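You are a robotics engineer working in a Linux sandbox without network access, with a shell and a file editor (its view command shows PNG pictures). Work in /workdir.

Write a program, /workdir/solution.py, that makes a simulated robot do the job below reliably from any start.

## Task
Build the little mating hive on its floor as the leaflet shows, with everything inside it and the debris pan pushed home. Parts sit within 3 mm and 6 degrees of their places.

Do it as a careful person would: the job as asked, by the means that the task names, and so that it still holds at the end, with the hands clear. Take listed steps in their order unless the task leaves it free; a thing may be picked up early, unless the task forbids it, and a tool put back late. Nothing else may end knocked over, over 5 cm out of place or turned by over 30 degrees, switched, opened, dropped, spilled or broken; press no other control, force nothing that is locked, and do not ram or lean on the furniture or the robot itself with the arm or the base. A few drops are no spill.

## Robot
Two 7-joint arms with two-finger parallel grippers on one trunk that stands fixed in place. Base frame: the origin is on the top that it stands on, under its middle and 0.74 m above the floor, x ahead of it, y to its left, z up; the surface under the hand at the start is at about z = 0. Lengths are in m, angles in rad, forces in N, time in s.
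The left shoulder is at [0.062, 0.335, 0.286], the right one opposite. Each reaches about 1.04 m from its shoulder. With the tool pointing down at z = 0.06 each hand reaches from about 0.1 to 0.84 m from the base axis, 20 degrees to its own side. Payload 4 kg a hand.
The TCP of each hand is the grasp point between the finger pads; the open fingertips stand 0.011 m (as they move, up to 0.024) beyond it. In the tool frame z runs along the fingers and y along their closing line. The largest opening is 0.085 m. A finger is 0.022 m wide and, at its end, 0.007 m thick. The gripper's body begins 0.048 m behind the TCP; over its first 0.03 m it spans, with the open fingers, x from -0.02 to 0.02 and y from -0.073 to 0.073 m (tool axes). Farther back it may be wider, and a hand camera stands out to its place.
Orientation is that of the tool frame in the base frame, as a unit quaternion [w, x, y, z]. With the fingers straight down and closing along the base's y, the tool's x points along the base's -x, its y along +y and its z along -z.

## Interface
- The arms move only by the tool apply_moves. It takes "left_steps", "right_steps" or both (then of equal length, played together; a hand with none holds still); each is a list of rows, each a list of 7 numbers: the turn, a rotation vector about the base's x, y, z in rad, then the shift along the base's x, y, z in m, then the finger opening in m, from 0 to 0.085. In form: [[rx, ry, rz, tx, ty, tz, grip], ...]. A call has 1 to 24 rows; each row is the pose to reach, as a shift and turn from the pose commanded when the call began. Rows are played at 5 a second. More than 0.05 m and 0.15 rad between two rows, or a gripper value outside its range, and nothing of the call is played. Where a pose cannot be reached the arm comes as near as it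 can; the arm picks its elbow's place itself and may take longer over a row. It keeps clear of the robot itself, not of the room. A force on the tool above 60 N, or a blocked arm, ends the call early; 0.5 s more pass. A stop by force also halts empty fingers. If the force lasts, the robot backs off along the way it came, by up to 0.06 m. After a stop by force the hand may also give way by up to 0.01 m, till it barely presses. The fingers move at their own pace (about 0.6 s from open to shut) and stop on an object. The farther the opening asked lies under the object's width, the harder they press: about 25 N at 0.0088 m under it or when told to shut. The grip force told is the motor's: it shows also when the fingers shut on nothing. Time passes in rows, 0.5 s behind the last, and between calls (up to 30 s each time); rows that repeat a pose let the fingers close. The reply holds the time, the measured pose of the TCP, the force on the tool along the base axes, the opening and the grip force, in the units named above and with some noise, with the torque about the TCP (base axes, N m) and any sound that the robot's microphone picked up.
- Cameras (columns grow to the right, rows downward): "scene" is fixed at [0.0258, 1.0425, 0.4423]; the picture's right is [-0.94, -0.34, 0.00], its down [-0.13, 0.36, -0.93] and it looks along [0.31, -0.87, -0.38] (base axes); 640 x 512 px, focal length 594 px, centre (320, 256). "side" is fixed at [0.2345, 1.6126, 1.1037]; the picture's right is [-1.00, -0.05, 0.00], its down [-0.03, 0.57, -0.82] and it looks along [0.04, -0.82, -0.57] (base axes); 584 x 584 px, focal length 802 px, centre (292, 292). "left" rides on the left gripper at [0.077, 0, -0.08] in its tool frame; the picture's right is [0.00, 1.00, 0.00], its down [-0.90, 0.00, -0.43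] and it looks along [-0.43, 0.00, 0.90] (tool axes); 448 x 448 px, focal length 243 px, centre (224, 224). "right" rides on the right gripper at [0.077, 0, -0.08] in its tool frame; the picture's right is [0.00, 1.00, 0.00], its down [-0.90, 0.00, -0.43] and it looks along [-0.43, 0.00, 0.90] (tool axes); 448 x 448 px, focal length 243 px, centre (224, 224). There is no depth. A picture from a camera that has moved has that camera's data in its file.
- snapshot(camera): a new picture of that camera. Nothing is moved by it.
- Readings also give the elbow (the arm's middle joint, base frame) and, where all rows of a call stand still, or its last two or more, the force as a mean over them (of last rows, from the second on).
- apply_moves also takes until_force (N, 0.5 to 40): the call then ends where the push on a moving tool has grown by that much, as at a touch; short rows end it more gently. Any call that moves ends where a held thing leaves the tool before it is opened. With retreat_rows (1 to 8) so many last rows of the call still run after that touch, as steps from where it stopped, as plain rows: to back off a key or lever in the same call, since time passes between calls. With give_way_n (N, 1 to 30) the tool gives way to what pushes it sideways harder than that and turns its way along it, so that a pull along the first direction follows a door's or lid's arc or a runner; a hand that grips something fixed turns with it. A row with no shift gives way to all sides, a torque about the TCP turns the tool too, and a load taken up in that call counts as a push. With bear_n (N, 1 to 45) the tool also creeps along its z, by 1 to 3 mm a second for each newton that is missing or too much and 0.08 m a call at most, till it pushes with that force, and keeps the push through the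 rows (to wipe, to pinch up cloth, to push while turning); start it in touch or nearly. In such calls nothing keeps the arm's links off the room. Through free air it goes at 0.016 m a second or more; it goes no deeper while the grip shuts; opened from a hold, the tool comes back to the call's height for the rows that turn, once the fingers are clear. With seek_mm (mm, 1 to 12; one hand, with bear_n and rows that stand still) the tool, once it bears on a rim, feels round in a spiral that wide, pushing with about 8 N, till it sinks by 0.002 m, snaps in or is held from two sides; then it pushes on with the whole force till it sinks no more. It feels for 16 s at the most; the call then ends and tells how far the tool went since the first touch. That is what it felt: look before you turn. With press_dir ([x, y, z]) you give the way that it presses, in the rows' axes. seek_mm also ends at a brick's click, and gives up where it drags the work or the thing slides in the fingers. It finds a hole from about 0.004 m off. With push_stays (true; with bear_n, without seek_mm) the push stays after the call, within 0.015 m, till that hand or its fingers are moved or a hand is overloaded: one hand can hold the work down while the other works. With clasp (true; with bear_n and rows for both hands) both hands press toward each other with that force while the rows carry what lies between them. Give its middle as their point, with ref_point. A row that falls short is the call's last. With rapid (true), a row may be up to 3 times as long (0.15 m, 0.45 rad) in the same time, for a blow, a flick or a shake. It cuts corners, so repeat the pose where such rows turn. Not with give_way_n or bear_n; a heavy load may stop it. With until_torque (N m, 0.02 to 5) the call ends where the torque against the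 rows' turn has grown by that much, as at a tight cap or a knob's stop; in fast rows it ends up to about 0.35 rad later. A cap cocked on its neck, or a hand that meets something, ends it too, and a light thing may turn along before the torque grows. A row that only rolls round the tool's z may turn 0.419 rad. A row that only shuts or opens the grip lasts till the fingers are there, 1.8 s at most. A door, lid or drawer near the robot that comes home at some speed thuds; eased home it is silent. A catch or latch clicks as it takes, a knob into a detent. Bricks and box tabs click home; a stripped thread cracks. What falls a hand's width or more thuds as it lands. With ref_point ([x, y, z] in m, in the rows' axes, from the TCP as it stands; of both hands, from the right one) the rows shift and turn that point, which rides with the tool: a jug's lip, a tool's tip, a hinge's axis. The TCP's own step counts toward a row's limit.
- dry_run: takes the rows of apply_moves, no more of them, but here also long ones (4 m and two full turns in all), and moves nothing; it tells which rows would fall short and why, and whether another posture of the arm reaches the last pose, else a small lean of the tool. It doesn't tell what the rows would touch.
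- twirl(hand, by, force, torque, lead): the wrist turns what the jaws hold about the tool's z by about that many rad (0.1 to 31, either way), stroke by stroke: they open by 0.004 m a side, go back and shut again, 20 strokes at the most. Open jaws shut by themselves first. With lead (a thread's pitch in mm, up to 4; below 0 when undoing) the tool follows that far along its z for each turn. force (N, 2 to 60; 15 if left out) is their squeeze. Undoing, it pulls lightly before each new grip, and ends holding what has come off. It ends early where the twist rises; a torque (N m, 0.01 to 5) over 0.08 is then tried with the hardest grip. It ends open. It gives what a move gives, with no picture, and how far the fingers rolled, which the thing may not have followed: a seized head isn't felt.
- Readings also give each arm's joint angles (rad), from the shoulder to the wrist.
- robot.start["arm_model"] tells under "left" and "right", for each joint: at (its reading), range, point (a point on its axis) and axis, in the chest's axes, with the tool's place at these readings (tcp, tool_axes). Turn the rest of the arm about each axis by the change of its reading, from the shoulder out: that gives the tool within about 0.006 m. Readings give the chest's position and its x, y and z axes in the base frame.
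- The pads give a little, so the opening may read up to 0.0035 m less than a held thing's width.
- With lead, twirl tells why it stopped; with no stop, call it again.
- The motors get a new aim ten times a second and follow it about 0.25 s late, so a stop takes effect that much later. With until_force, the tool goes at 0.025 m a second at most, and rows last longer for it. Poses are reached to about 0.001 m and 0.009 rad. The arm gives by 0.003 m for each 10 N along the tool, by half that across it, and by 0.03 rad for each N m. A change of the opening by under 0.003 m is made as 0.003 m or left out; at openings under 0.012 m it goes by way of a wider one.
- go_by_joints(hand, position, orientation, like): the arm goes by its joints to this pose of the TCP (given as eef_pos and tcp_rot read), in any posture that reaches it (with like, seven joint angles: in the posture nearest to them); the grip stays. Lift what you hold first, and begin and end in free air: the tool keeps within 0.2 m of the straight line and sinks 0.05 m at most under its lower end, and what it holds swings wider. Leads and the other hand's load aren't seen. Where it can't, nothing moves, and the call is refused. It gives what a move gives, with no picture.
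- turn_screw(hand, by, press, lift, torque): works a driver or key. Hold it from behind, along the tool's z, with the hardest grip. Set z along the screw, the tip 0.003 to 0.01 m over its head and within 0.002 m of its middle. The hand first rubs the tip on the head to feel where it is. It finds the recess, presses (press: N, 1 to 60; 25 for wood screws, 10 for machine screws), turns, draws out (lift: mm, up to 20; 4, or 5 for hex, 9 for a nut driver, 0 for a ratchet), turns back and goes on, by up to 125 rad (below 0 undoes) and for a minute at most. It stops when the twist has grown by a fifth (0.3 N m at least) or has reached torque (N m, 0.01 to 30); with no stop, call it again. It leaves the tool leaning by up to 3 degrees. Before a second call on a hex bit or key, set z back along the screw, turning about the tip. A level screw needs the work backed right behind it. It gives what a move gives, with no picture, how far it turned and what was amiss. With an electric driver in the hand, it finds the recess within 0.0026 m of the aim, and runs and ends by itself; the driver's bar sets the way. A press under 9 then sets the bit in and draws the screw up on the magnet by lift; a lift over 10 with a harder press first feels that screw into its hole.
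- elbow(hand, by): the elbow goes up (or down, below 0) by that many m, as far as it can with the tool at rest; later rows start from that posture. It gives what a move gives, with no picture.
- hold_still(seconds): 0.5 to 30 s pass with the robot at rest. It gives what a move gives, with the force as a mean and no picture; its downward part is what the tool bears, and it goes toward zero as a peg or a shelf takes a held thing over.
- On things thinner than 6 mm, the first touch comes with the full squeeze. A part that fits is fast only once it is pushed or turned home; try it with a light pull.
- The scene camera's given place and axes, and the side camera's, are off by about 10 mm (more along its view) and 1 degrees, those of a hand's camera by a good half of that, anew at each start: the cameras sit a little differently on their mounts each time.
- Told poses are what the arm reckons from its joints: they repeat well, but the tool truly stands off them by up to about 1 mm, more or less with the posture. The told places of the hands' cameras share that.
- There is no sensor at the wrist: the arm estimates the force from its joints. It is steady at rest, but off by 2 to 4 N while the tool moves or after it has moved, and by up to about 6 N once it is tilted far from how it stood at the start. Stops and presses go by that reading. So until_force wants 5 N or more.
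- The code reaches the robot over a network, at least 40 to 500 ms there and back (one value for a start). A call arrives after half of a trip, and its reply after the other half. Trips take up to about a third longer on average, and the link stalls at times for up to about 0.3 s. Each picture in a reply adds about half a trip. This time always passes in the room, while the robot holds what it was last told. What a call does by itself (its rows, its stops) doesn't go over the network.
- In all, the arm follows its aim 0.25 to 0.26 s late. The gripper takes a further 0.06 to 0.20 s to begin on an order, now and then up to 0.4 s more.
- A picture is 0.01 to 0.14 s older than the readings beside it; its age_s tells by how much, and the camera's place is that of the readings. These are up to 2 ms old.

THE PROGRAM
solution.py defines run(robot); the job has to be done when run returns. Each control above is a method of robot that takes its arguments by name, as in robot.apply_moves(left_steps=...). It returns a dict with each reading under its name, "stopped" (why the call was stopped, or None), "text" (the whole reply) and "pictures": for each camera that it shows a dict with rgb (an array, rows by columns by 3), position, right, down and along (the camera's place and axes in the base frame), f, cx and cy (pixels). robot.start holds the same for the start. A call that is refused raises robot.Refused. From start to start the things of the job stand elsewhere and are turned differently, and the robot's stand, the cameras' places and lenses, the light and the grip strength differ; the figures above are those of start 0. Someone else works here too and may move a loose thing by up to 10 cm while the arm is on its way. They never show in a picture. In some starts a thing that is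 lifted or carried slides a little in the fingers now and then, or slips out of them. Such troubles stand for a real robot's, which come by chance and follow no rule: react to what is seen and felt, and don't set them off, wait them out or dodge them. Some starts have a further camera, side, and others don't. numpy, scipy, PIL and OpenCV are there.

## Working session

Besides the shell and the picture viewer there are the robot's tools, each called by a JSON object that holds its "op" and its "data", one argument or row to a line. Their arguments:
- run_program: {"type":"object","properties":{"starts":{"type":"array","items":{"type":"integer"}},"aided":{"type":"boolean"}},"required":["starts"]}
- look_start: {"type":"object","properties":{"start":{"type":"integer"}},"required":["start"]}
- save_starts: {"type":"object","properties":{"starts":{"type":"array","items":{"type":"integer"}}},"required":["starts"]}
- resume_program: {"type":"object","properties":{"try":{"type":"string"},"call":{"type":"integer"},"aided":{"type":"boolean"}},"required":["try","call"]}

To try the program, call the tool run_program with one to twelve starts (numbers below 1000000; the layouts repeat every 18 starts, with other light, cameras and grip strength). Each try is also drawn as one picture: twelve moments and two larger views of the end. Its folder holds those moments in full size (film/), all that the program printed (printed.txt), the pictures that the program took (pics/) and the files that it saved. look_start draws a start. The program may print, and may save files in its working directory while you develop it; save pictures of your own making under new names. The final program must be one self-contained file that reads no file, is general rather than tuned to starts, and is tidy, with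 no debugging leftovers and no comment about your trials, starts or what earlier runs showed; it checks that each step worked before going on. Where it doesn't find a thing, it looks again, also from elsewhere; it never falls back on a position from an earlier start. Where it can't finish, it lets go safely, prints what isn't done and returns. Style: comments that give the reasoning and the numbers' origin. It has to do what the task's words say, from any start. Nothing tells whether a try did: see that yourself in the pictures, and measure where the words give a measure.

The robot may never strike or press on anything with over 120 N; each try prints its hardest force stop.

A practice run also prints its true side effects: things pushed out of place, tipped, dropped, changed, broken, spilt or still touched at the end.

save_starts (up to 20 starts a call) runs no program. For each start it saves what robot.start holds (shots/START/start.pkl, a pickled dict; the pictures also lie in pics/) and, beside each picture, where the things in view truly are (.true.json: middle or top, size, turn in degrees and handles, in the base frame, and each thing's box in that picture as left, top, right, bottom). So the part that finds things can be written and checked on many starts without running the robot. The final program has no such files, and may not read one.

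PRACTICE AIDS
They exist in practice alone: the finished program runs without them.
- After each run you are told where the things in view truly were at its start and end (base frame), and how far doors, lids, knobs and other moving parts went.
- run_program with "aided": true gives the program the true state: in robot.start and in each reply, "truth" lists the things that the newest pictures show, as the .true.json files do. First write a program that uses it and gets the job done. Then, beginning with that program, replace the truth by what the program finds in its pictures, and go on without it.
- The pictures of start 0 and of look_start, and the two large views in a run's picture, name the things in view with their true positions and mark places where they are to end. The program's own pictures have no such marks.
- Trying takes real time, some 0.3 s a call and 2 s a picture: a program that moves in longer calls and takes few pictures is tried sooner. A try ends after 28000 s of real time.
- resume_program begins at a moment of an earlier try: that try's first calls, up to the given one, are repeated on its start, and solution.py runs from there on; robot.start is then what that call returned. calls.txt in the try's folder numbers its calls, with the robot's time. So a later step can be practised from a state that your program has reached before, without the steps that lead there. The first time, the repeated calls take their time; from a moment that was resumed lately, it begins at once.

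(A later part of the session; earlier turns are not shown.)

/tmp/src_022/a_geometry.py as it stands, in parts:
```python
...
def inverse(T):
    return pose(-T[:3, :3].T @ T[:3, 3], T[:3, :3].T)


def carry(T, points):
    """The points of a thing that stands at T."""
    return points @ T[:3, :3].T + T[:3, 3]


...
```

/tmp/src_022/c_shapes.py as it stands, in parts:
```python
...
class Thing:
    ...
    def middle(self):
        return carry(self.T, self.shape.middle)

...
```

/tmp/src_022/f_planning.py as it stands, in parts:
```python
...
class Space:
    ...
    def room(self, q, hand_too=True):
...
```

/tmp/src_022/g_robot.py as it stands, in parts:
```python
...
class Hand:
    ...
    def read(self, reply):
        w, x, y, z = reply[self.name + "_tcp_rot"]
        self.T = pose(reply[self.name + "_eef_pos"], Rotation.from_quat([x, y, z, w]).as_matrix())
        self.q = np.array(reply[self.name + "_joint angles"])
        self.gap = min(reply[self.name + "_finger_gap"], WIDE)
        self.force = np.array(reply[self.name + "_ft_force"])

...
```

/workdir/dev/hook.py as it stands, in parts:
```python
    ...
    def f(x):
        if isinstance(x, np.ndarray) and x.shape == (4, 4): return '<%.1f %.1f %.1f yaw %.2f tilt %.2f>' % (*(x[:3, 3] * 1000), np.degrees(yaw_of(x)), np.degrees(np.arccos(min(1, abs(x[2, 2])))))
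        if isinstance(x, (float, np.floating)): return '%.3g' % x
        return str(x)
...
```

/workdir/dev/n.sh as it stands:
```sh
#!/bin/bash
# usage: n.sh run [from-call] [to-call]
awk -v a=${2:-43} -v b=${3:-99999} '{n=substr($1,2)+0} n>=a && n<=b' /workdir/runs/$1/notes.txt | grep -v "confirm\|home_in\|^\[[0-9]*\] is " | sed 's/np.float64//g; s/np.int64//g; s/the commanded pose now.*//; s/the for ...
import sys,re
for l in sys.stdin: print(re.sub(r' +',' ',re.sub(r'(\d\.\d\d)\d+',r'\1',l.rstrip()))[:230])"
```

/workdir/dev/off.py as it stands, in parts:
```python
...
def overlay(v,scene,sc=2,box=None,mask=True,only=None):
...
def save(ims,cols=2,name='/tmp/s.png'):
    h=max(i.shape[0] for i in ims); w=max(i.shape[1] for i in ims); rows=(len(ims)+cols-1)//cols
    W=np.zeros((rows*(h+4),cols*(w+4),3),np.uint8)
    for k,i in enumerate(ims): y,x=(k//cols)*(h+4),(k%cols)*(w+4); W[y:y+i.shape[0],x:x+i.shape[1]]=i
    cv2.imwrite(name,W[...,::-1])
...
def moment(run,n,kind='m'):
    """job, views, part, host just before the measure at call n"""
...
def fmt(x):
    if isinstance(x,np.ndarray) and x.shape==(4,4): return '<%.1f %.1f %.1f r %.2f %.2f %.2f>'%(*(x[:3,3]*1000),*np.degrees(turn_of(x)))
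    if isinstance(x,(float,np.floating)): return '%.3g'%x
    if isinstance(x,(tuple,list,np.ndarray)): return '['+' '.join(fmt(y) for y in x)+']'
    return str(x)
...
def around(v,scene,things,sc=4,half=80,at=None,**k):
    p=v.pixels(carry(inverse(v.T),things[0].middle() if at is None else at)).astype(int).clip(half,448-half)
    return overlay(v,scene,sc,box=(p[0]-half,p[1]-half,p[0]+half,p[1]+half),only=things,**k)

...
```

```bash
cd /workdir; cat src/d_vision.py
```

```text
# ----------------------------------------------------------------------------
# Pictures.  Only the hands' cameras are used: they come close, and their
# poses are known from the joints.
# ----------------------------------------------------------------------------
# The camera in the tool frame, as the robot's description gives it.
MOUNT = pose((0.0767, 0, -0.0803), turn(EY * -0.4445) @ turn(EZ * np.pi / 2))
# Within one picture the told camera pose is good to about 2 mrad and 0.8 mm; the
# mount as a whole may be off by 10 mrad and 6 mm.
VIEW_SCATTER = np.repeat([0.002, 0.8 * MM], 3)
MOUNT_SCATTER = np.repeat([0.010, 6 * MM], 3)


# A shade is (log red/green, log blue/green, log green) less the table's, which takes
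# out each camera's cast and exposure.  A colour runs from its lit to its shaded look.
SHADES = {WOOD: [(-0.05, -0.14, 0.65), (0.17, -0.52, -0.9)], GREEN: [(-0.42, 0.06, 0.5), (-0.42, -0.22, -1.0)],
          BLUE: [(-0.47, 0.52, 0.45), (-0.48, 0.42, -1.3)], YELLOW: [(-0.07, -0.38, 0.75), (0.10, -0.85, -0.9)],
          RED: [(0.38, 0.21, 0.1), (1.20, 0.05, -1.4)], ORANGE: [(0.28, -0.25, 0.3), (0.75, -1.10, -1.4)],
          CREAM: [(-0.18, 0.09, 0.9), (-0.09, 0.0, -0.2)], GREY: [(-0.21, 0.23, 0.9), (-0.18, 0.18, -1.1)],
          BROWN: [(0.04, -0.09, 0.3), (0.16, -0.34, -1.2)], PAPER: [(-0.20, 0.14, 0.9), (-0.19, 0.12, 0.3)],
          VENEER: [(-0.02, 0.02, 0.2), (0.03, -0.04, -0.9)]}
SHADE_SPREAD = np.array([0.07, 0.09, 0.5])


class Camera:
    """What is learnt about one camera: the error of its mount, and the table's tint in it."""

    def __init__(self):
        self.error = np.zeros(6)
        self.doubt = 8 * MM
        self.table = np.array([0.25, -0.30, 4.5])

    def learn_table(self, views):
        """Take the table's shade as the median of what lies at its height ahead of the robot."""
        ground = np.mgrid[0.1:0.55:0.01, -0.35:0.35:0.01, 0:1].reshape(3, -1).T
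        shades = []
        for view in views:
            points = carry(inverse(view.T), ground)
            shades.append(look_up(view.shades, view.pixels(points[view.open_to(points)])))
        self.table = np.median(np.vstack(shades), 0)


def look_up(image, pixels, smooth=False):
    """The image's values at an array of pixel places; zero outside."""
    pixels = np.asarray(pixels, np.float32)
    if pixels.size == 0:
        return np.zeros(pixels.shape[:-1] + image.shape[2:], image.dtype)
    how = cv2.INTER_CUBIC if smooth else cv2.INTER_LINEAR
    rows = pixels.reshape(-1, pixels.shape[-2], 2)
    # OpenCV takes maps of less than 32768 rows.
    values = [cv2.remap(image, rows[i:i + 30000], None, how) for i in range(0, len(rows), 30000)]
    return np.concatenate(values).reshape(pixels.shape[:-1] + image.shape[2:])


def distinct(across, along, faint):
    """How distinct an edge is (0 to 4), from the picture's slopes across and along it."""
    return ((across - 1.5 * along) / faint).clip(0, 4)


class View:
    """One picture with its camera's pose, and how far away the robot's own body is in each pixel."""

    def __init__(self, picture, camera, balls):
        self.camera, self.slip = camera, np.zeros(6)
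        axes = np.array([picture["right"], picture["down"], picture["along"]]).T
        self.told = pose(picture["position"], Rotation.from_matrix(axes).as_matrix())
        # The told centre counts from the corner of the first pixel, not from its middle.
        self.f, self.centre = picture["f"], np.array([picture["cx"], picture["cy"]]) - 0.5
        self.rgb = picture["rgb"]
        soft = cv2.GaussianBlur(self.rgb.astype(np.float32), (0, 0), 0.6)
        self.slopes = cv2.Scharr(soft, -1, 1, 0) / 32, cv2.Scharr(soft, -1, 0, 1) / 32
        # A step counts as an edge from 3 % of the brightness, over the grain of 1.5 levels.
        self.faint = 0.03 * cv2.GaussianBlur(soft.mean(2), (0, 0), 1.5) + 1.5
        logs = np.log(soft + 3)
        self.shades = np.dstack([logs[..., 0] - logs[..., 1], logs[..., 2] - logs[..., 1], logs[..., 1]])
        self.balls, self.maps = balls, {}
        self.mask_robot()

    @property
    def T(self):
        return self.told @ nudge(self.camera.error + self.slip)

    def mask_robot(self):
        self.robot = np.full(self.faint.shape, 9, np.float32)
        centres = carry(inverse(self.T), self.balls[:, :3])
        around = np.linspace(0, 2 * np.pi, 16, endpoint=False)[:, None]
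        for i in np.argsort(-centres[:, 2]):
            centre, radius = centres[i], self.balls[i, 3] + self.camera.doubt
            if centre[2] > 0.5 * radius and centre @ centre > (1.3 * radius) ** 2:
                right = unit(np.cross(EY, centre))
                rim = centre + 1.05 * radius * (np.cos(around) * right + np.sin(around) * np.cross(unit(centre), right))
                outline = self.pixels(rim).clip(-5000, 5000).round().astype(np.int32)
                cv2.fillConvexPoly(self.robot, outline, centre[2] - self.balls[i, 3] / 2)

    def pixels(self, points):
        """Where points given in the camera's own axes lie in the picture."""
        return points[..., :2] / np.maximum(points[..., 2:], 1e-3) * self.f + self.centre

    def open_to(self, points):
        """Which points (camera axes) are in the picture and not behind the robot."""
        pixels = self.pixels(points)
        inside = (abs(pixels - self.centre) < self.centre - 4).all(-1) & (points[..., 2] > 0.03)
        column, row = np.moveaxis(np.where(inside[..., None], pixels + 0.5, 0).astype(int), -1, 0)
        return inside & (self.robot[row, column] > points[..., 2])

    def visible(self, points, scene):
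        """Which points (camera axes) nothing hides."""
        clear = self.open_to(points)
        for thing in scene:
            if clear.any():
                local = inverse(thing.T) @ self.T
                clear[clear] = thing.shape.hits(local[:3, 3], points[clear] @ local[:3, :3].T) > 0.9995
        return clear

    def worth(self, things):
        """How much of the things is in the picture, and how large."""
        points = carry(inverse(self.T), np.vstack([carry(t.T, t.shape.skin[::40, :3]) for t in things]))
        return (self.open_to(points) / np.linalg.norm(points, axis=1)).mean()

    def likeness(self, colour):
        """How like the colour each pixel is, from 0 to 1."""
        if colour not in self.maps:
            lit, shaded = np.array(SHADES[colour]) / SHADE_SPREAD
            offset, line = ((self.shades - self.camera.table) / SHADE_SPREAD - lit).astype(np.float32), np.float32(shaded - lit)
            share = (offset @ line / (line @ line)).clip(0, 1.3)
            # Colours scatter more in the shade, and the more the darker their weakest channel is.
            slack = 1 + 0.7 * share + {RED: 1, ORANGE: 1, YELLOW: 0.5, BLUE: 0.5}.get(colour, 0) * (1 + 1.5 * share)
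            self.maps[colour] = 1 / (1 + (((offset - share[..., None] * line) ** 2).sum(2) / (3 * slack ** 2)) ** 3)
        return self.maps[colour]

    def depths(self, scene):
        """How far off the robot or a known thing is in each pixel."""
        height, width = self.robot.shape
        grid = (np.mgrid[1.5:width:4, 1.5:height:4].T - self.centre) / self.f
        rays = np.c_[grid.reshape(-1, 2), np.ones(grid.size // 2)]
        nearest = np.full(len(rays), 9.0)
        for thing in scene:
            local = inverse(thing.T) @ self.T
            nearest = np.minimum(nearest, thing.shape.hits(local[:3, 3], rays @ local[:3, :3].T))
        nearest = cv2.erode(nearest.reshape(grid.shape[:2]).astype(np.float32), np.ones((3, 3)))
        return np.minimum(self.robot, cv2.resize(nearest, (width, height), interpolation=cv2.INTER_NEAREST))

    def edges_of(self, thing, scene):
        """Point, direction and number of the thing's edges as far as they show, in its own frame."""
        to_camera = inverse(self.T) @ thing.T
        edges = thing.shape.outlines(inverse(to_camera)[:3, 3])
        # Points closer together than two pixels tell nothing new.
        pixel = np.linalg.norm(carry(to_camera, thing.shape.middle)) / self.f
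        edges = edges[::max(1, int(2 * pixel / thing.shape.spacing))]
        edges = edges[self.visible(carry(to_camera, edges[:, :3]), scene)]
        return np.c_[edges[:, :3] + thing.shape.bevel * edges[:, 6:9], edges[:, 3:6], edges[:, 9]]

    def pictured(self, thing, edges):
        """The edge points in the camera's axes, the way across each in the picture, and whether it has a length there."""
        to_camera = inverse(self.T) @ thing.T
        points, directions = carry(to_camera, edges[:, :3]), edges[:, 3:6] @ to_camera[:3, :3].T
        along = directions[:, :2] - points[:, :2] * directions[:, 2:] / np.maximum(points[:, 2:], 1e-3)
        length = np.linalg.norm(along, axis=1) + 1e-9
        return points, along[:, ::-1] * [-1, 1] / length[:, None], length > 0.25

    def edge_maps(self):
        """How distinct an edge each pixel has, for each of eight ways that it may run."""
        x, y = self.slopes
        xx, yy, xy = (np.einsum("ijk,ijk->ij", a, b) / 3 for a, b in ((x, x), (y, y), (x, y)))
        maps = []
        for angle in np.arange(8) * np.pi / 8:
            along = (xx + yy) / 2 + (xx - yy) / 2 * math.cos(2 * angle) + xy * math.sin(2 * angle)
            maps.append(np.sqrt(distinct(np.sqrt(abs(xx + yy - along)), np.sqrt(abs(along)), self.faint)))
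        return np.array(maps, np.float16)

    def agreement(self, things, scene, motions):
        """For each motion of the things: how distinct the picture's edges are under theirs, as a sum and a count."""
        edges = [(thing.T, self.edges_of(thing, scene)) for thing in things]
        ends = np.vstack([carry(T, np.stack([rows[:, :3], rows[:, :3] + MM * rows[:, 3:6]], 1)) for T, rows in edges])
        ends = np.float32(ends[np.random.default_rng(0).permutation(len(ends))[:300]])
        to_camera = np.float32(inverse(self.T) @ motions)
        first, second = (ends[:, k] @ to_camera[:, :3, :3].swapaxes(1, 2) + to_camera[:, None, :3, 3] for k in (0, 1))
        pixels, shown = self.pixels(first), self.open_to(first)
        run = self.pixels(second) - pixels
        way = (np.arctan2(run[..., 1], run[..., 0]) * 8 / np.pi).round().astype(int) % 8
        column, row = np.moveaxis(np.where(shown[..., None], pixels + 0.5, 0).astype(int), -1, 0)
        return np.array([(self.edge_maps[way, row, column] * shown).sum(1, float), shown.sum(1)])

    def nearest_edges(self, pixels, normals, reach):
        """How far along each normal the picture has an edge, and how distinct it is (0 to 1)."""
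        offsets = np.arange(-reach - 0.5, reach + 0.6, 0.5)
        places = pixels[:, None] + normals[:, None] * offsets[:, None]
        x, y = (look_up(slope, places, True) for slope in self.slopes)
        a, b = normals[:, None, :1], normals[:, None, 1:]
        across, along = np.sqrt(((x * a + y * b) ** 2).mean(2)), np.sqrt(((y * a - x * b) ** 2).mean(2))
        strength = distinct(across, along, look_up(self.faint, places).clip(1.5))[:, 1:-1]
        peaks = (across[:, 1:-1] >= across[:, :-2]) & (across[:, 1:-1] > across[:, 2:]) & (strength > 0.7)
        rows = np.arange(len(pixels))
        best = (peaks * np.sqrt(strength) * np.exp(-1.4 * (offsets[1:-1] / reach) ** 2)).argmax(1)
        before, at, after = (across[rows, best + k] for k in range(3))
        exact = offsets[best + 1] + 0.25 * (before - after) / np.minimum(before - 2 * at + after, -1e-6)
        found = peaks[rows, best]
        return exact * found, strength[rows, best] / 4 * found


# ----------------------------------------------------------------------------
# Fitting poses to the edges in pictures.
# ----------------------------------------------------------------------------
def standing(shift, angle):
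    """How far a thing that rests on something level may be off: about and along the base's axes."""
    return np.array([0.002, 0.002, angle, shift, shift, 0.3 * MM])


def level(T, rest=np.eye(4)):
    """The pose with the height and tilt of a resting pose; by default, upright on the table."""
    return flat(*T[:2, 3], yaw_of(T @ inverse(rest)), rest[2, 3]) @ pose(rotation=rest[:3, :3])


def fit(views, scene, free, using, reaches=(4, 3, 2, 1.5, 1.5), mounts=False, scatter=VIEW_SCATTER, locks=None):
    """Move things till the edges of those in `using` lie on edges in the views (Gauss-Newton, robustly weighted).

    free maps each thing to how far it may be off, as turns and shifts at its pivot; what
    rides on a free thing goes with it.  Each view's pose may give by the scatter, and with
    mounts each camera's too.  Edges are sought within each of the reaches (pixels) in turn.
    With locks, a view's pose for each (view, thing), they are first sought as seen from there.
    """
    cameras = list(dict.fromkeys(view.camera for view in views)) if mounts else []
    place = {unknown: 6 * i + np.arange(6) for i, unknown in enumerate([*free, *views, *cameras])}
    prior = np.concatenate([*free.values(), *[scatter] * len(views), *[MOUNT_SCATTER] * len(cameras)]) ** -2.0
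    state = np.concatenate([np.zeros(6 * len(free)), *[v.slip for v in views], *[c.error for c in cameras]])
    for step, reach in enumerate(reaches):
        if step % 3 == 0:
            showing = {(view, thing): view.edges_of(thing, scene) for view in views for thing in using}
        pivots = {mover: mover.pivot() for mover in free}
        H, g = np.diag(prior), -prior * state
        for (view, thing), edges in showing.items():
            locked = bool(locks) and step == 0
            if len(edges) < 4 or locked and (view, thing) not in locks:
                continue
            points, normals, usable = view.pictured(thing, edges)
            pixels = view.pixels(points)
            sought = view.pixels(carry(inverse(locks[view, thing]) @ thing.T, edges[:, :3])) if locked else pixels
            offsets, weights = view.nearest_edges(sought, normals, reach)
            # Neighbouring points err alike, so each counts as if it were good to a pixel only.
            weights = weights * usable / (1 + (offsets / (0.3 * reach)) ** 2)
            offsets += ((sought - pixels) * normals).sum(1)
            pull = np.c_[normals, -(normals * points[:, :2]).sum(1) / points[:, 2]] * view.f / points[:, 2:]
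            blocks = {eye: -np.c_[np.cross(points, pull), pull] for eye in (view, view.camera) if eye in place}
            for mover in {thing, thing.on}.intersection(free):
                pivot = inverse(view.T) @ pivots[mover]
                blocks[mover] = np.c_[np.cross(points - pivot[:3, 3], pull) @ pivot[:3, :3], pull @ pivot[:3, :3]]
            rows, index = np.column_stack([*blocks.values(), offsets]), np.concatenate([place[unknown] for unknown in blocks])
            # A whole edge may be off by 0.2 mm in the shape and 0.15 pixels in the picture,
            # which no number of points on it averages out.
            members = (np.unique(edges[:, 6])[:, None] == edges[:, 6]) * weights
            sums, variance = members @ rows, (0.2 * MM * view.f / points[:, 2].mean()) ** 2 + 0.15 ** 2
            products = (rows.T * weights) @ rows - (sums.T / (members.sum(1) + 1 / variance)) @ sums
            H[np.ix_(index, index)] += products[:-1, :-1]
            g[index] += products[:-1, -1]
        change = np.linalg.solve(H, g)
        state += change
        # What rides is moved first, while its carrier still stands where the pivots were taken.
        for mover in sorted(free, key=lambda m: m.on not in free):
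            mover.T = pivots[mover] @ nudge(change[place[mover]]) @ inverse(pivots[mover]) @ mover.T
        for view in views:
            view.slip = state[place[view]].copy()
        for camera in cameras:
            camera.error = state[place[camera]].copy()


def family(thing, scene):
    """The thing and what rides on it."""
    return [thing] + [other for other in scene if other.on is thing]


# How well pictures bear things out: the shares of their edges and of their colours that are
# there, a score made of both, and how many pixels of edge were in sight.  A true match has
# 0.6 to 0.85 of its edges there, one that is a few pixels off up to 0.55, a false one up to 0.4.
Support = collections.namedtuple("Support", "score edges colours length")
GOOD, FAIR = 0.68, 0.5


def missing(found, shape):
    """Whether pictures with a thing's place in sight speak against it.  In deep shade edges
    fade, but paint still tells itself from the wood all round."""
    painted = WOOD not in shape.colours
    return found.length > 60 and found.score < 0.3 and not (painted and found.colours > 0.65)


def support(views, scene, things):
    edge = colour = edge_count = colour_count = length = 0
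    for view, thing in itertools.product(views, things):
        to_camera = inverse(view.T) @ thing.T
        # Near views show more, and count for more.
        weight = 1 / (carry(to_camera, thing.shape.middle) ** 2).sum()
        edges = view.edges_of(thing, scene)
        if len(edges):
            points, normals, usable = view.pictured(thing, edges)
            offsets, strength = view.nearest_edges(view.pixels(points), normals, 1.5)
            edge += weight * (usable * (strength > 0) * np.exp(-offsets ** 2 / 2)).sum()
            edge_count, length = edge_count + weight * usable.sum(), length + 2 * usable.sum()
        skin = thing.shape.skin[thing.shape.skin[:, 6] != PLAIN][::3]
        points = carry(to_camera, skin[:, :3])
        facing = -(unit(points) * (skin[:, 3:6] @ to_camera[:3, :3].T)).sum(1)
        shown = facing > 0.2
        shown[shown] = view.visible(points[shown], scene)
        for kind in np.unique(skin[shown, 6]):
            these = shown & (skin[:, 6] == kind)
            colour += weight * look_up(view.likeness(int(kind)), view.pixels(points[these])) @ facing[these]
        colour_count += weight * facing[shown].sum()
    edges, colours = edge / max(edge_count, 1e-9), colour / max(colour_count, 1e-9)
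    return Support(edges * min(1, 0.5 + colours), edges, colours, length)


@contextlib.contextmanager
def on_trial(views):
    """A fit that may be a wrong one mustn't leave its mark on the views."""
    slips = [view.slip for view in views]
    yield
    for view, view.slip in zip(views, slips):
        pass


def likely_motions(views, scene, things, pivot, *spans):
    """The three motions that put the things' edges best on the pictures', out of a grid of them.

    The grid has turns about and shifts along the pivot's axes: a list of values for each.
    Round its ten highest peaks it is gone through again, three times as finely.
    """
    def scored(grid):
        rows = grid.reshape(-1, 6)
        motions = np.tile(np.eye(4), (len(rows), 1, 1))
        motions[:, :3, :3], motions[:, :3, 3] = Rotation.from_rotvec(rows[:, :3]).as_matrix(), rows[:, 3:]
        total, count = sum(view.agreement(things, scene, pivot @ motions @ inverse(pivot)) for view in views)
        # A few points may lie on edges by chance.
        return (total / (count + 30) * (count > 20)).reshape(grid.shape[:-1])

    grid = np.stack(np.meshgrid(*spans, indexing="ij"), -1)
    scores = scored(grid)
    peaks = (scores == ndimage.maximum_filter(scores, 3)) & (scores > 0)
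    if not peaks.any():
        return []
    thirds = [np.arange(-2, 3) * (span[1] - span[0]) / 3 if np.ndim(span) else [0] for span in spans]
    grid = grid[peaks][np.argsort(-scores[peaks])[:10], None] + list(itertools.product(*thirds))
    scores = scored(grid)
    return [pivot @ nudge(grid[i, scores[i].argmax()]) @ inverse(pivot) for i in np.argsort(-scores.max(1))[:3]]


def lock_on(view, scene, things):
    """The pose from which the view shows the things as they stand, or None.

    Edges lie only a few pixels apart, so a fit from one start may settle on the wrong ones.
    """
    best, best_pose, pixels = FAIR, None, np.arange(-12, 13, 1.5) / view.f
    for motion in likely_motions([view], scene, things, view.T, pixels, pixels, 0, 0, 0, 0):
        with on_trial([view]):
            view.slip = view.slip - np.r_[turn_of(inverse(view.T) @ motion @ view.T), 0, 0, 0]
            fit([view], scene, {}, things, (3, 2.5, 2, 2, 1.5, 1.5), scatter=MOUNT_SCATTER)
            found = support([view], scene, things)
            if found.score > best:
                best, best_pose = found.score, view.T
        if best > GOOD:
            break
    return best_pose


def careful_fit(views, scene, free, groups, mounts=False):
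    """Fit things after locking each view on to each group of them; tells the views that locked on to the first."""
    poses = {(view, i): lock_on(view, scene, group) for view in views for i, group in enumerate(groups)}
    locks = {(view, thing): T for (view, i), T in poses.items() if T is not None for thing in groups[i]}
    fit(views, scene, free, sum(groups, []), (2, 2.5, 2, 1.5, 1.5, 1.5), mounts, locks=locks)
    return [view for view in views if poses[view, 0] is not None]


# ----------------------------------------------------------------------------
# Searching.  The pictures are laid onto level planes at the heights of a thing's
# upper faces, and its pattern of colours and edges is slid and turned over them.
# ----------------------------------------------------------------------------
EDGE = -1


def pattern(things, cell):
    """Rows of x, y, height, colour (or EDGE), direction and weight, for the things seen from
    above.  Their faces and edges count for them, their colour just beyond counts against."""
    def uncovered(points, slack):
        eye = 50 * EZ
        return np.min([t.shape.hits(carry(inverse(t.T), eye), (points - eye) @ t.T[:3, :3]) for t in things], 0) > 1 + slack

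    rows = []
    for thing in things:
        skin, edges = thing.shape.skin, thing.shape.edges
        skin = skin[(skin[:, 3:6] @ thing.T[2, :3] > 0.45) & (skin[:, 6] != PLAIN)]
        rows.append(np.c_[carry(thing.T, skin[:, :3]), skin[:, 6], np.zeros(len(skin))])
        along = edges[:, 3:6] @ thing.T[:3, :3].T
        level = abs(along[:, 2]) < 0.3
        # Edges on the ground are hidden from half of all sides.
        edges = np.c_[carry(thing.T, edges[:, :3]), np.full(len(edges), EDGE), np.arctan2(along[:, 1], along[:, 0])][level]
        rows.append(edges[edges[:, 2] > thing.middle()[2] * (thing.shape.half[2] > 7 * MM and thing.shape is not FLOOR)- MM])
    rows = np.vstack(rows)
    rows = rows[uncovered(rows[:, :3], -1e-5)]
    # Heights within a cell of one another share a plane, and the six fullest planes are kept.
    heights, groups, dice = [], [], np.random.default_rng(0)
    while len(rows) and len(heights) < 6:
        counts = (abs(rows[::7, None, 2] - rows[:, 2]) < 0.6 * cell).sum(1)
        on_plane = abs(rows[:, 2] - rows[::7, 2][counts.argmax()]) < 0.6 * cell
        heights.append(np.median(rows[on_plane, 2]))
        rows[on_plane, 2] = heights[-1]
        groups += [rows[on_plane & (rows[:, 3] == kind)] for kind in np.unique(rows[on_plane, 3])]
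        rows = rows[abs(rows[:, 2] - heights[-1]) > max(0.6 * cell, np.ptp(rows[:, 2]) * (cell > 10 * MM) / 8)]
    faces, lines, beyond = [], [], []
    for group in groups:
        count = 2 + int(2 * math.sqrt(len(group)))
        (lines if group[0, 3] == EDGE else faces).append(dice.permutation(group)[:count])
        if group[0, 3] != EDGE:
            around = dice.uniform(0, 2 * np.pi, 600)
            outside = dice.choice(group, 600)
            outside[:, :2] += 3 * cell * np.c_[np.cos(around), np.sin(around)]
            clear = np.min([t.shape.distance(carry(inverse(t.T), outside[:, :3])) for t in things], 0) > 1.5 * cell
            beyond.append(outside[clear & uncovered(outside[:, :3], 1)][:count])
    return np.vstack([np.c_[rows, np.full(len(rows), weight / max(len(rows), 1))]
                      for rows, weight in zip(map(np.vstack, (faces, lines, beyond)), (0.5, 1.0, -0.3))])


def plane_evidence(views, scene, grid, wanted):
    """For each wanted (height, colour or EDGE): what the views show over the grid at that height.

    An edge is a complex number of twice its direction, so that edges which agree add up.
    """
    sums = {key: [0, 0.1] for key in wanted}
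    for view in views:
        depths, from_base = view.depths(scene), inverse(view.T)
        level = (grid @ from_base[:3, :2].T + from_base[:3, 3]).astype(np.float32)
        for height in {key[0] for key in wanted}:
            points = level + np.float32(height * from_base[:3, 2])
            pixels = view.pixels(points).astype(np.float32)
            shown = (points[..., 2] > 0.03) & (look_up(depths, pixels) > points[..., 2] + 0.003)
            weight = cv2.erode(np.float32(shown), None) / np.einsum("ijk,ijk->ij", points, points)
            for key in (key for key in wanted if key[0] == height and weight.any()):
                if key[1] == EDGE:
                    shades = look_up(view.shades, pixels)
                    x, y = cv2.Sobel(shades, -1, 0, 1), cv2.Sobel(shades, -1, 1, 0)
                    xx, yy, xy = (np.einsum("ijk,ijk->ij", a, b) for a, b in ((x, x), (y, y), (x, y)))
                    # A step of 12 % (four times that, after Sobel) counts half.
                    value = (yy - xx - 2j * xy) / (xx + yy + 0.5 ** 2)
                else:
                    value = look_up(view.likeness(int(key[1])), pixels)
                sums[key] = sums[key][0] + weight * value, sums[key][1] + weight
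    means = {key: total / weight + np.zeros(grid.shape[:2]) for key, (total, weight) in sums.items()}
    return {key: [cv2.GaussianBlur(np.float32(part), (0, 0), 0.7) for part in (mean.real, mean.imag)] for key, mean in means.items()}


def likely_places(views, scene, things, within, count):
    """The planar motions that bring the things to where the views show them best.

    within(points) tells which places on the table may be tried.
    """
    cell = np.clip(max(t.shape.radius for t in things) / 24, 2.5 * MM, 15 * MM)
    rows = pattern(things, cell)
    rim = int(np.linalg.norm(rows[:, :2], axis=1).max() / cell) + 2
    coarse = np.mgrid[-0.6:1.3:0.02, -1.2:1.2:0.02].reshape(2, -1).T
    coarse = coarse[within(coarse)]
    if len(coarse) == 0:
        return []
    low, high = coarse.min(0) - 0.02 - rim * cell, coarse.max(0) + 0.02 + rim * cell
    grid = np.mgrid[low[0]:high[0]:cell, low[1]:high[1]:cell].transpose(1, 2, 0)
    planes = plane_evidence(views, scene, grid, {tuple(key) for key in rows[:, 2:4]})
    inner = grid[rim:-rim, rim:-rim]
    best, best_yaw = np.zeros((2, *inner.shape[:2]), np.float32)
    for yaw in 2 * np.pi * steps(2 * np.pi * rim, 2):
        total = np.zeros_like(best)
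        cells = (rows[:, :2] @ turn(EZ * yaw)[:2, :2].T / cell).round().astype(int) + rim
        for (i, j), (height, kind, direction, weight) in zip(cells.tolist(), rows[:, 2:].tolist()):
            shares = (math.cos(2 * (direction + yaw)), math.sin(2 * (direction + yaw))) if kind == EDGE else (1,)
            for plane, share in zip(planes[height, kind], shares):
                cv2.scaleAdd(plane[i:i + len(best), j:j + best.shape[1]], weight * share, total, total)
        best_yaw[total > best] = yaw
        best = np.maximum(best, total)
    best *= within(inner.reshape(-1, 2)).reshape(best.shape)
    peaks = np.argwhere((best == ndimage.maximum_filter(best, 7)) & (best > 0.12))
    peaks = sorted(map(tuple, peaks), key=lambda p: -best[p])[:count]
    return [flat(*inner[p], float(best_yaw[p])) for p in peaks if best[p] > 0.7 * best[peaks[0]]]
```

```bash
cd /workdir; dev/n.sh 022_start2 200 276 | cut -c1-200; cat > /tmp/a.py <<'E'
exec(open('/workdir/dev/off.py').read())
import glob
run='022_start2'
ls=sorted(int(f.split('_')[-1][:-4]) for f in glob.glob(f'/workdir/runs/{run}/l_*.pkl'))
print([n for n in ls if 226<n<276])
job,V,part,_=moment(run,226,'h')
ims=[around(v,job.world.scene+[part],[part],3,75) for v in V]
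for n in [n for n in ls if 226<n<276][:4]:
    job,V,part,_=moment(run,n,'l')
    ims.append(overlay(V[0],job.world.scene,1,only=[part]))
save(ims,4)
E
python3 /tmp/a.py 2>&1 | tail -5
```

```text
[203] measure feeder <193.8 -509.6 150.7 yaw 71.47 tilt 0.09> in hand [ 0.00 0.50 -0.06] base [0. 0. 0.] [ 0.63 0.63 0.70 658. ] [0. 0. 0. 0.] [(0.63)]
[203] lifted 0.26 0.23 572 572
[204] DROP feeder <228.2 -510.0 153.3 yaw 67.88 tilt 2.18>
[206] TROUBLE dropped on purpose
[219] hunt feeder <253.9 -666.0 22.6 yaw -99.61 tilt 89.95> [ 0.80 0.80 0.99 1484. ]
[226] hunt feeder <255.1 -665.3 22.6 yaw -134.75 tilt 89.99> [ 0.69 0.69 0.99 1988. ]
[226] truth [('feeder', [0.25, -0.62, 0.02], 98.0, 90)] mine [ 0.25 -0.62 0.02]
[226] TAKE feeder left lean 30 [ -6.38 -44. 84.88] [0. 1. 0.] open 26 cost 8.66
[236] gap 0 of 2
[238] TROUBLE the jaws missed the feeder
[238] TAKE feeder left lean 30 [ -6.38 -44. 84.88] [0. 1. 0.] open 26 cost 9.3
[244] TROUBLE the feeder has moved
[244] TAKE feeder left lean 30 [-15.65 44. 100.18] [0. 1. 0.] open 26 cost 13
[255] gap 0 of 2
[257] TROUBLE the jaws missed the feeder
[257] TAKE feeder left lean 30 [-7.70 44. 94.28] [0. 1. 0.] open 26 cost 12.7
[267] gap 0 of 2
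[269] TROUBLE the jaws missed the feeder
[269] TAKE feeder left lean 30 [-15.65 44. 100.18] [0. 1. 0.] open 26 cost 17.2
[275] TROUBLE the feeder has moved
[275] TROUBLE no hand can bring the feeder to its place
[275] TROUBLE no hand can bring the feeder to its place
[275] TROUBLE no hand can bring the feeder to its place
[275] TROUBLE no hand can bring the feeder to its place
[275] TROUBLE no hand can bring the feeder to its place
[275] TROUBLE no hand can bring the feeder to its place
[275] TROUBLE no hand can bring the feeder to its place
[275] TROUBLE no hand can bring the feeder to its place
[275] SKIP -1 ine 2810, in place
[275] TAKE crown board left lean 0 [ 0. 0. 33.96] [1. 0. 0.] open 38 cost 0.18
[231, 234, 243, 250, 253, 262, 265, 274]
```

View /tmp/s.png

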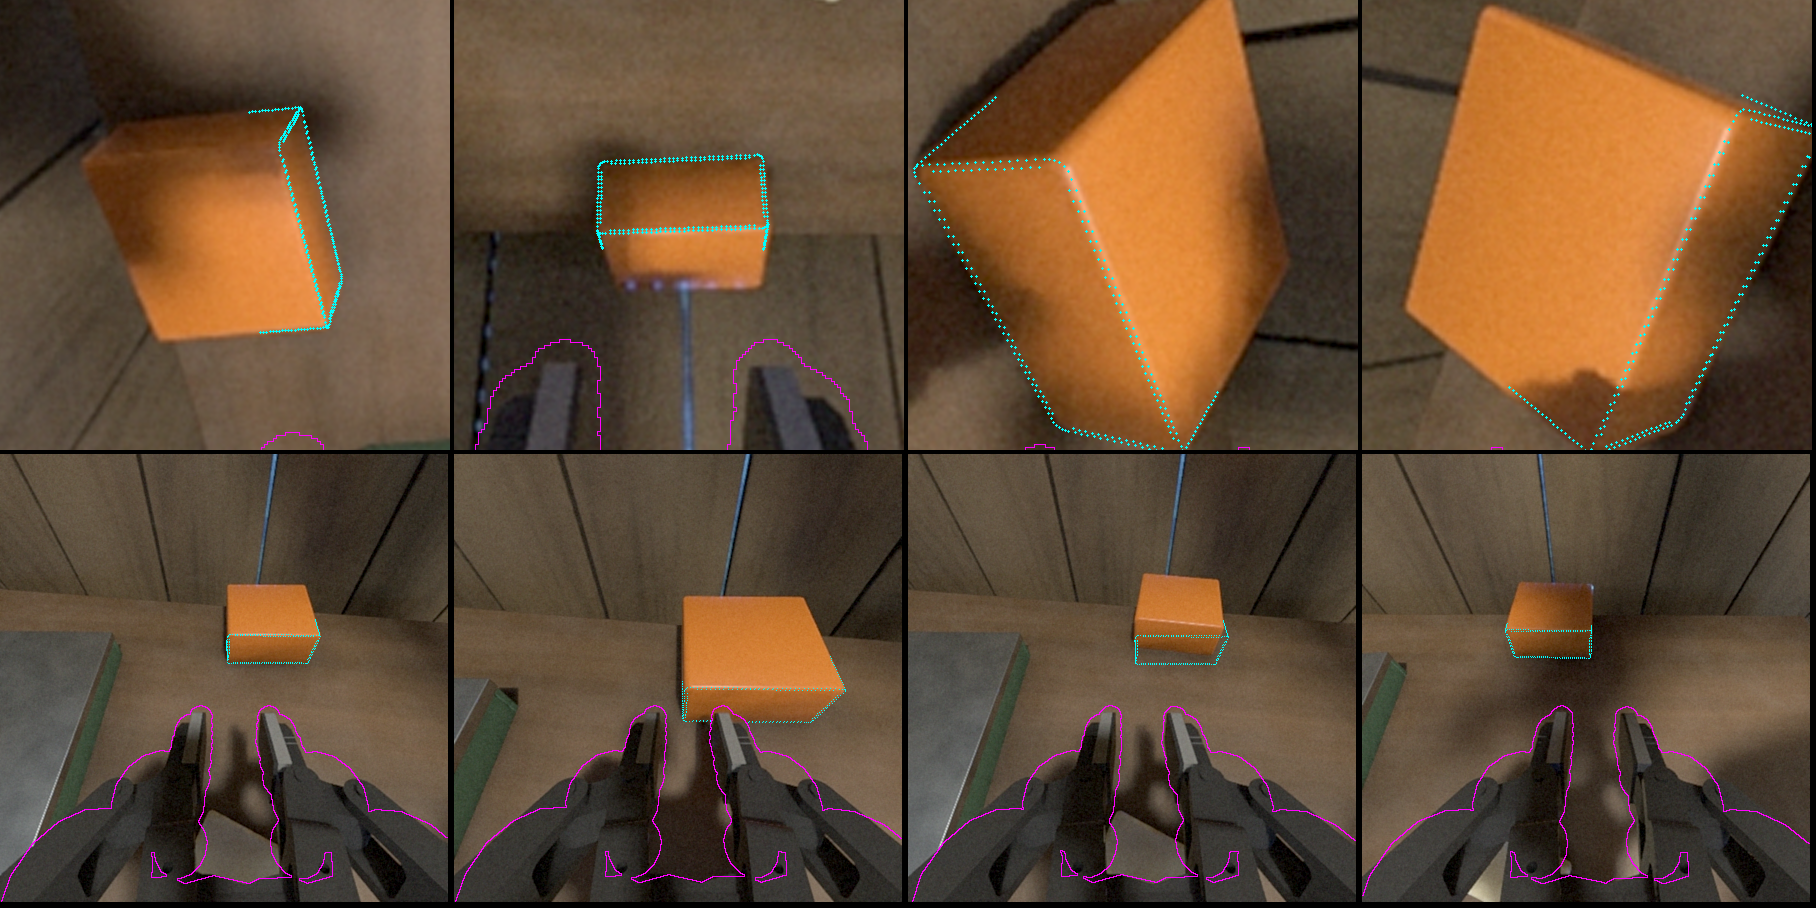

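```bash
cd /workdir; for r in $(ls runs | awk -F_ '$1>=12'); do f=runs/$r/notes.txt; [ -f $f ] || continue; t=$(grep -c "\] TAKE" $f); s=$(grep -E "left the tool|has slipped out|didn't come up" $f | grep -v TROUBLE.*stopped | wc -l); l=$(grep "\] lifted" $f | awk '$3>4' | wc -l); echo -n "$r t$t out$s slid$l; "; done; echo; grep -h -B30 -E "stopped.*left the tool" runs/0{12,13,14,15,16,17,18,19,20,21,22}_*/notes.txt | grep -E "TAKE|left the tool" | awk '/TAKE/{p=$3" "$4} /left the tool/{print p, $3}' | sort | uniq -c
```

```text
012_start1 t0 out0 slid0; 012_start11 t0 out0 slid0; 012_start3 t0 out0 slid0; 013_start17 t3 out0 slid0; 014_start17 t0 out0 slid0; 015_start17 t0 out0 slid0; 016_start17 t0 out0 slid0; 017_start0 t2 out0 slid1; 017_start1 t1 out0 slid0; 017_start17 t1 out0 slid0; 018_start1 t1 out0 slid0; 018_start17 t1 out0 slid0; 018_start4 t1 out0 slid0; 019_start1 t17 out2 slid1; 019_start17 t8 out0 slid0; 019_start4 t15 out0 slid2; 020_start0 t15 out0 slid0; 020_start1 t3 out1 slid0; 020_start13 t11 out0 slid0; 020_start5 t17 out0 slid0; 020_start6 t11 out0 slid0; 020_start9 t10 out3 slid1; 021_start0 t22 out6 slid0; 021_start11 t11 out0 slid0; 021_start13 t11 out0 slid0; 021_start2 t12 out0 slid0; 021_start3 t4 out2 slid0; 021_start5 t14 out0 slid0; 021_start6 t7 out1 slid1; 021_start7 t6 out2 slid0; 022_start0 t23 out0 slid0; 022_start1 t9 out0 slid0; 022_start13 t14 out0 slid0; 022_start17 t15 out2 slid0; 022_start2 t19 out0 slid0; 022_start5 t13 out0 slid0; 022_start6 t11 out0 slid0; 022_start9 t10 out0 slid0; 
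      1 debris pan go_by_joints
      1 debris pan the
      1 end wall apply_moves
      1 entrance block apply_moves
      2 feeder left apply_moves
      1 feeder left go_by_joints
      1 feeder left the
      1 feeder right apply_moves
      1 feeder right go_by_joints
      1 feeder right the
      1 floor left apply_moves
      1 frame left go_by_joints
      1 frame left the
      1 side wall apply_moves
      1 side wall go_by_joints
      1 side wall the
```

```bash
cd /workdir; for r in 019_start1 019_start4 020_start1 020_start9 021_start0 021_start3 021_start6 021_start7 022_start17; do echo "== $r"; grep -E "TAKE|left the tool|slipped|didn't come up|\] lifted|DROP|slid" runs/$r/notes.txt | awk '/TAKE/{p=$0; next} /lifted/{ if ($3>3) print substr(p,1,32), "|", $0; next} {print substr(p,1,32), "|", substr($0,1,90)}' | grep -v "TROUBLE.*arm was stopped"; done
```

```text
== 019_start1
[347] TAKE side wall left lean 1 | [358] stopped apply_moves stopped in row 5 (left hand): the held thing left the tool; the 
[347] TAKE side wall left lean 1 | [358] TROUBLE the side wall didn't come up
[412] TAKE side wall left lean 0 | [426] lifted 7.56 0.943
== 019_start4
[270] TAKE entrance wall left le | [284] lifted 4.26 0.307
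[464] TAKE entrance block left l | [482] lifted 5.34 1.55
== 020_start1
[123] TAKE feeder right lean 0 [ | [139] stopped go_by_joints stopped (right hand): the held thing left the tool; the command
== 020_start9
[124] TAKE feeder right lean 0 [ | [138] lifted 19.7 0.64
[124] TAKE feeder right lean 0 [ | [147] TROUBLE the feeder slid in the jaws
[227] TAKE end wall right lean 0 | [242] stopped apply_moves stopped in row 5 (right hand): the held thing left the tool; the
[227] TAKE end wall right lean 0 | [242] TROUBLE the end wall didn't come up
[354] TAKE side wall right lean  | [370] stopped go_by_joints stopped (right hand): the held thing left the tool; the command
== 021_start0
[44] TAKE floor left lean 0 [-94 | [58] stopped apply_moves stopped in row 5 (left hand): the held thing left the tool; the c
[44] TAKE floor left lean 0 [-94 | [58] TROUBLE the floor didn't come up
[106] TAKE debris pan left lean  | [122] stopped go_by_joints stopped (left hand): the held thing left the tool; the commande
[200] TAKE feeder right lean 0 [ | [213] stopped apply_moves stopped in row 1 (right hand): the held thing left the tool; the
[200] TAKE feeder right lean 0 [ | [213] TROUBLE the feeder didn't come up
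[657] TAKE frame left lean 0 [   | [673] stopped go_by_joints stopped (left hand): the held thing left the tool; the commande
== 021_start3
[145] TAKE feeder left lean 12 [ | [157] stopped apply_moves stopped in row 6 (left hand): the held thing left the tool; the 
[145] TAKE feeder left lean 12 [ | [157] TROUBLE the feeder didn't come up
== 021_start6
[198] TAKE feeder left lean 12 [ | [216] lifted 27.7 0.471
[198] TAKE feeder left lean 12 [ | [225] TROUBLE the feeder slid in the jaws
[225] TAKE feeder left lean 0 [  | [242] stopped go_by_joints stopped (left hand): the held thing left the tool; the commande
== 021_start7
[168] TAKE feeder left lean 0 [  | [180] stopped apply_moves stopped in row 5 (left hand): the held thing left the tool; the 
[168] TAKE feeder left lean 0 [  | [180] TROUBLE the feeder didn't come up
== 022_start17
[51] TAKE feeder right lean 0 [  | [67] DROP feeder <175.2 -579.4 155.5 yaw 47.67 tilt 0.51>
[88] TAKE entrance block left le | [105] DROP entrance block <203.2 513.8 156.3 yaw 18.75 tilt 1.05>
[275] TAKE entrance block right  | [288] stopped apply_moves stopped in row 6 (right hand): the held thing left the tool; the
[275] TAKE entrance block right  | [288] TROUBLE the entrance block didn't come up
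[631] TAKE crown board left lean | [647] DROP crown board <482.6 330.1 153.1 yaw 88.39 tilt 0.26>
[719] TAKE queen cell left lean  | [734] DROP queen cell <354.3 487.1 152.1 yaw -8.51 tilt 0.55>
[800] TAKE roof right lean 0 [ 0 | [816] DROP roof <473.5 -474.1 160.1 yaw 74.42 tilt 0.38>
```

```bash
cd /workdir; cat > /tmp/a.py <<'E'
exec(open('/workdir/dev/off.py').read())
ims=[]
for run,n in ('022_start2',226),('022_start17',88):
    job,V,part,_=moment(run,n,'h'); W=job.world
    print(fmt(W.room.T), fmt(carry(inverse(W.room.T),part.middle())*1000))
    for v in V: ims.append(overlay(v,[],1,only=[part,W.table,W.leaflet]))
save(ims,4)
E
python3 /tmp/a.py 2>&1 | tail -5
```

```text
<588.4 86.3 0.9 r 0.11 -0.21 0.07> [-339 -712 24.3]
<585.7 -2.7 -0.1 r 0.17 -0.03 -0.70> [-447 -678 24.9]
```

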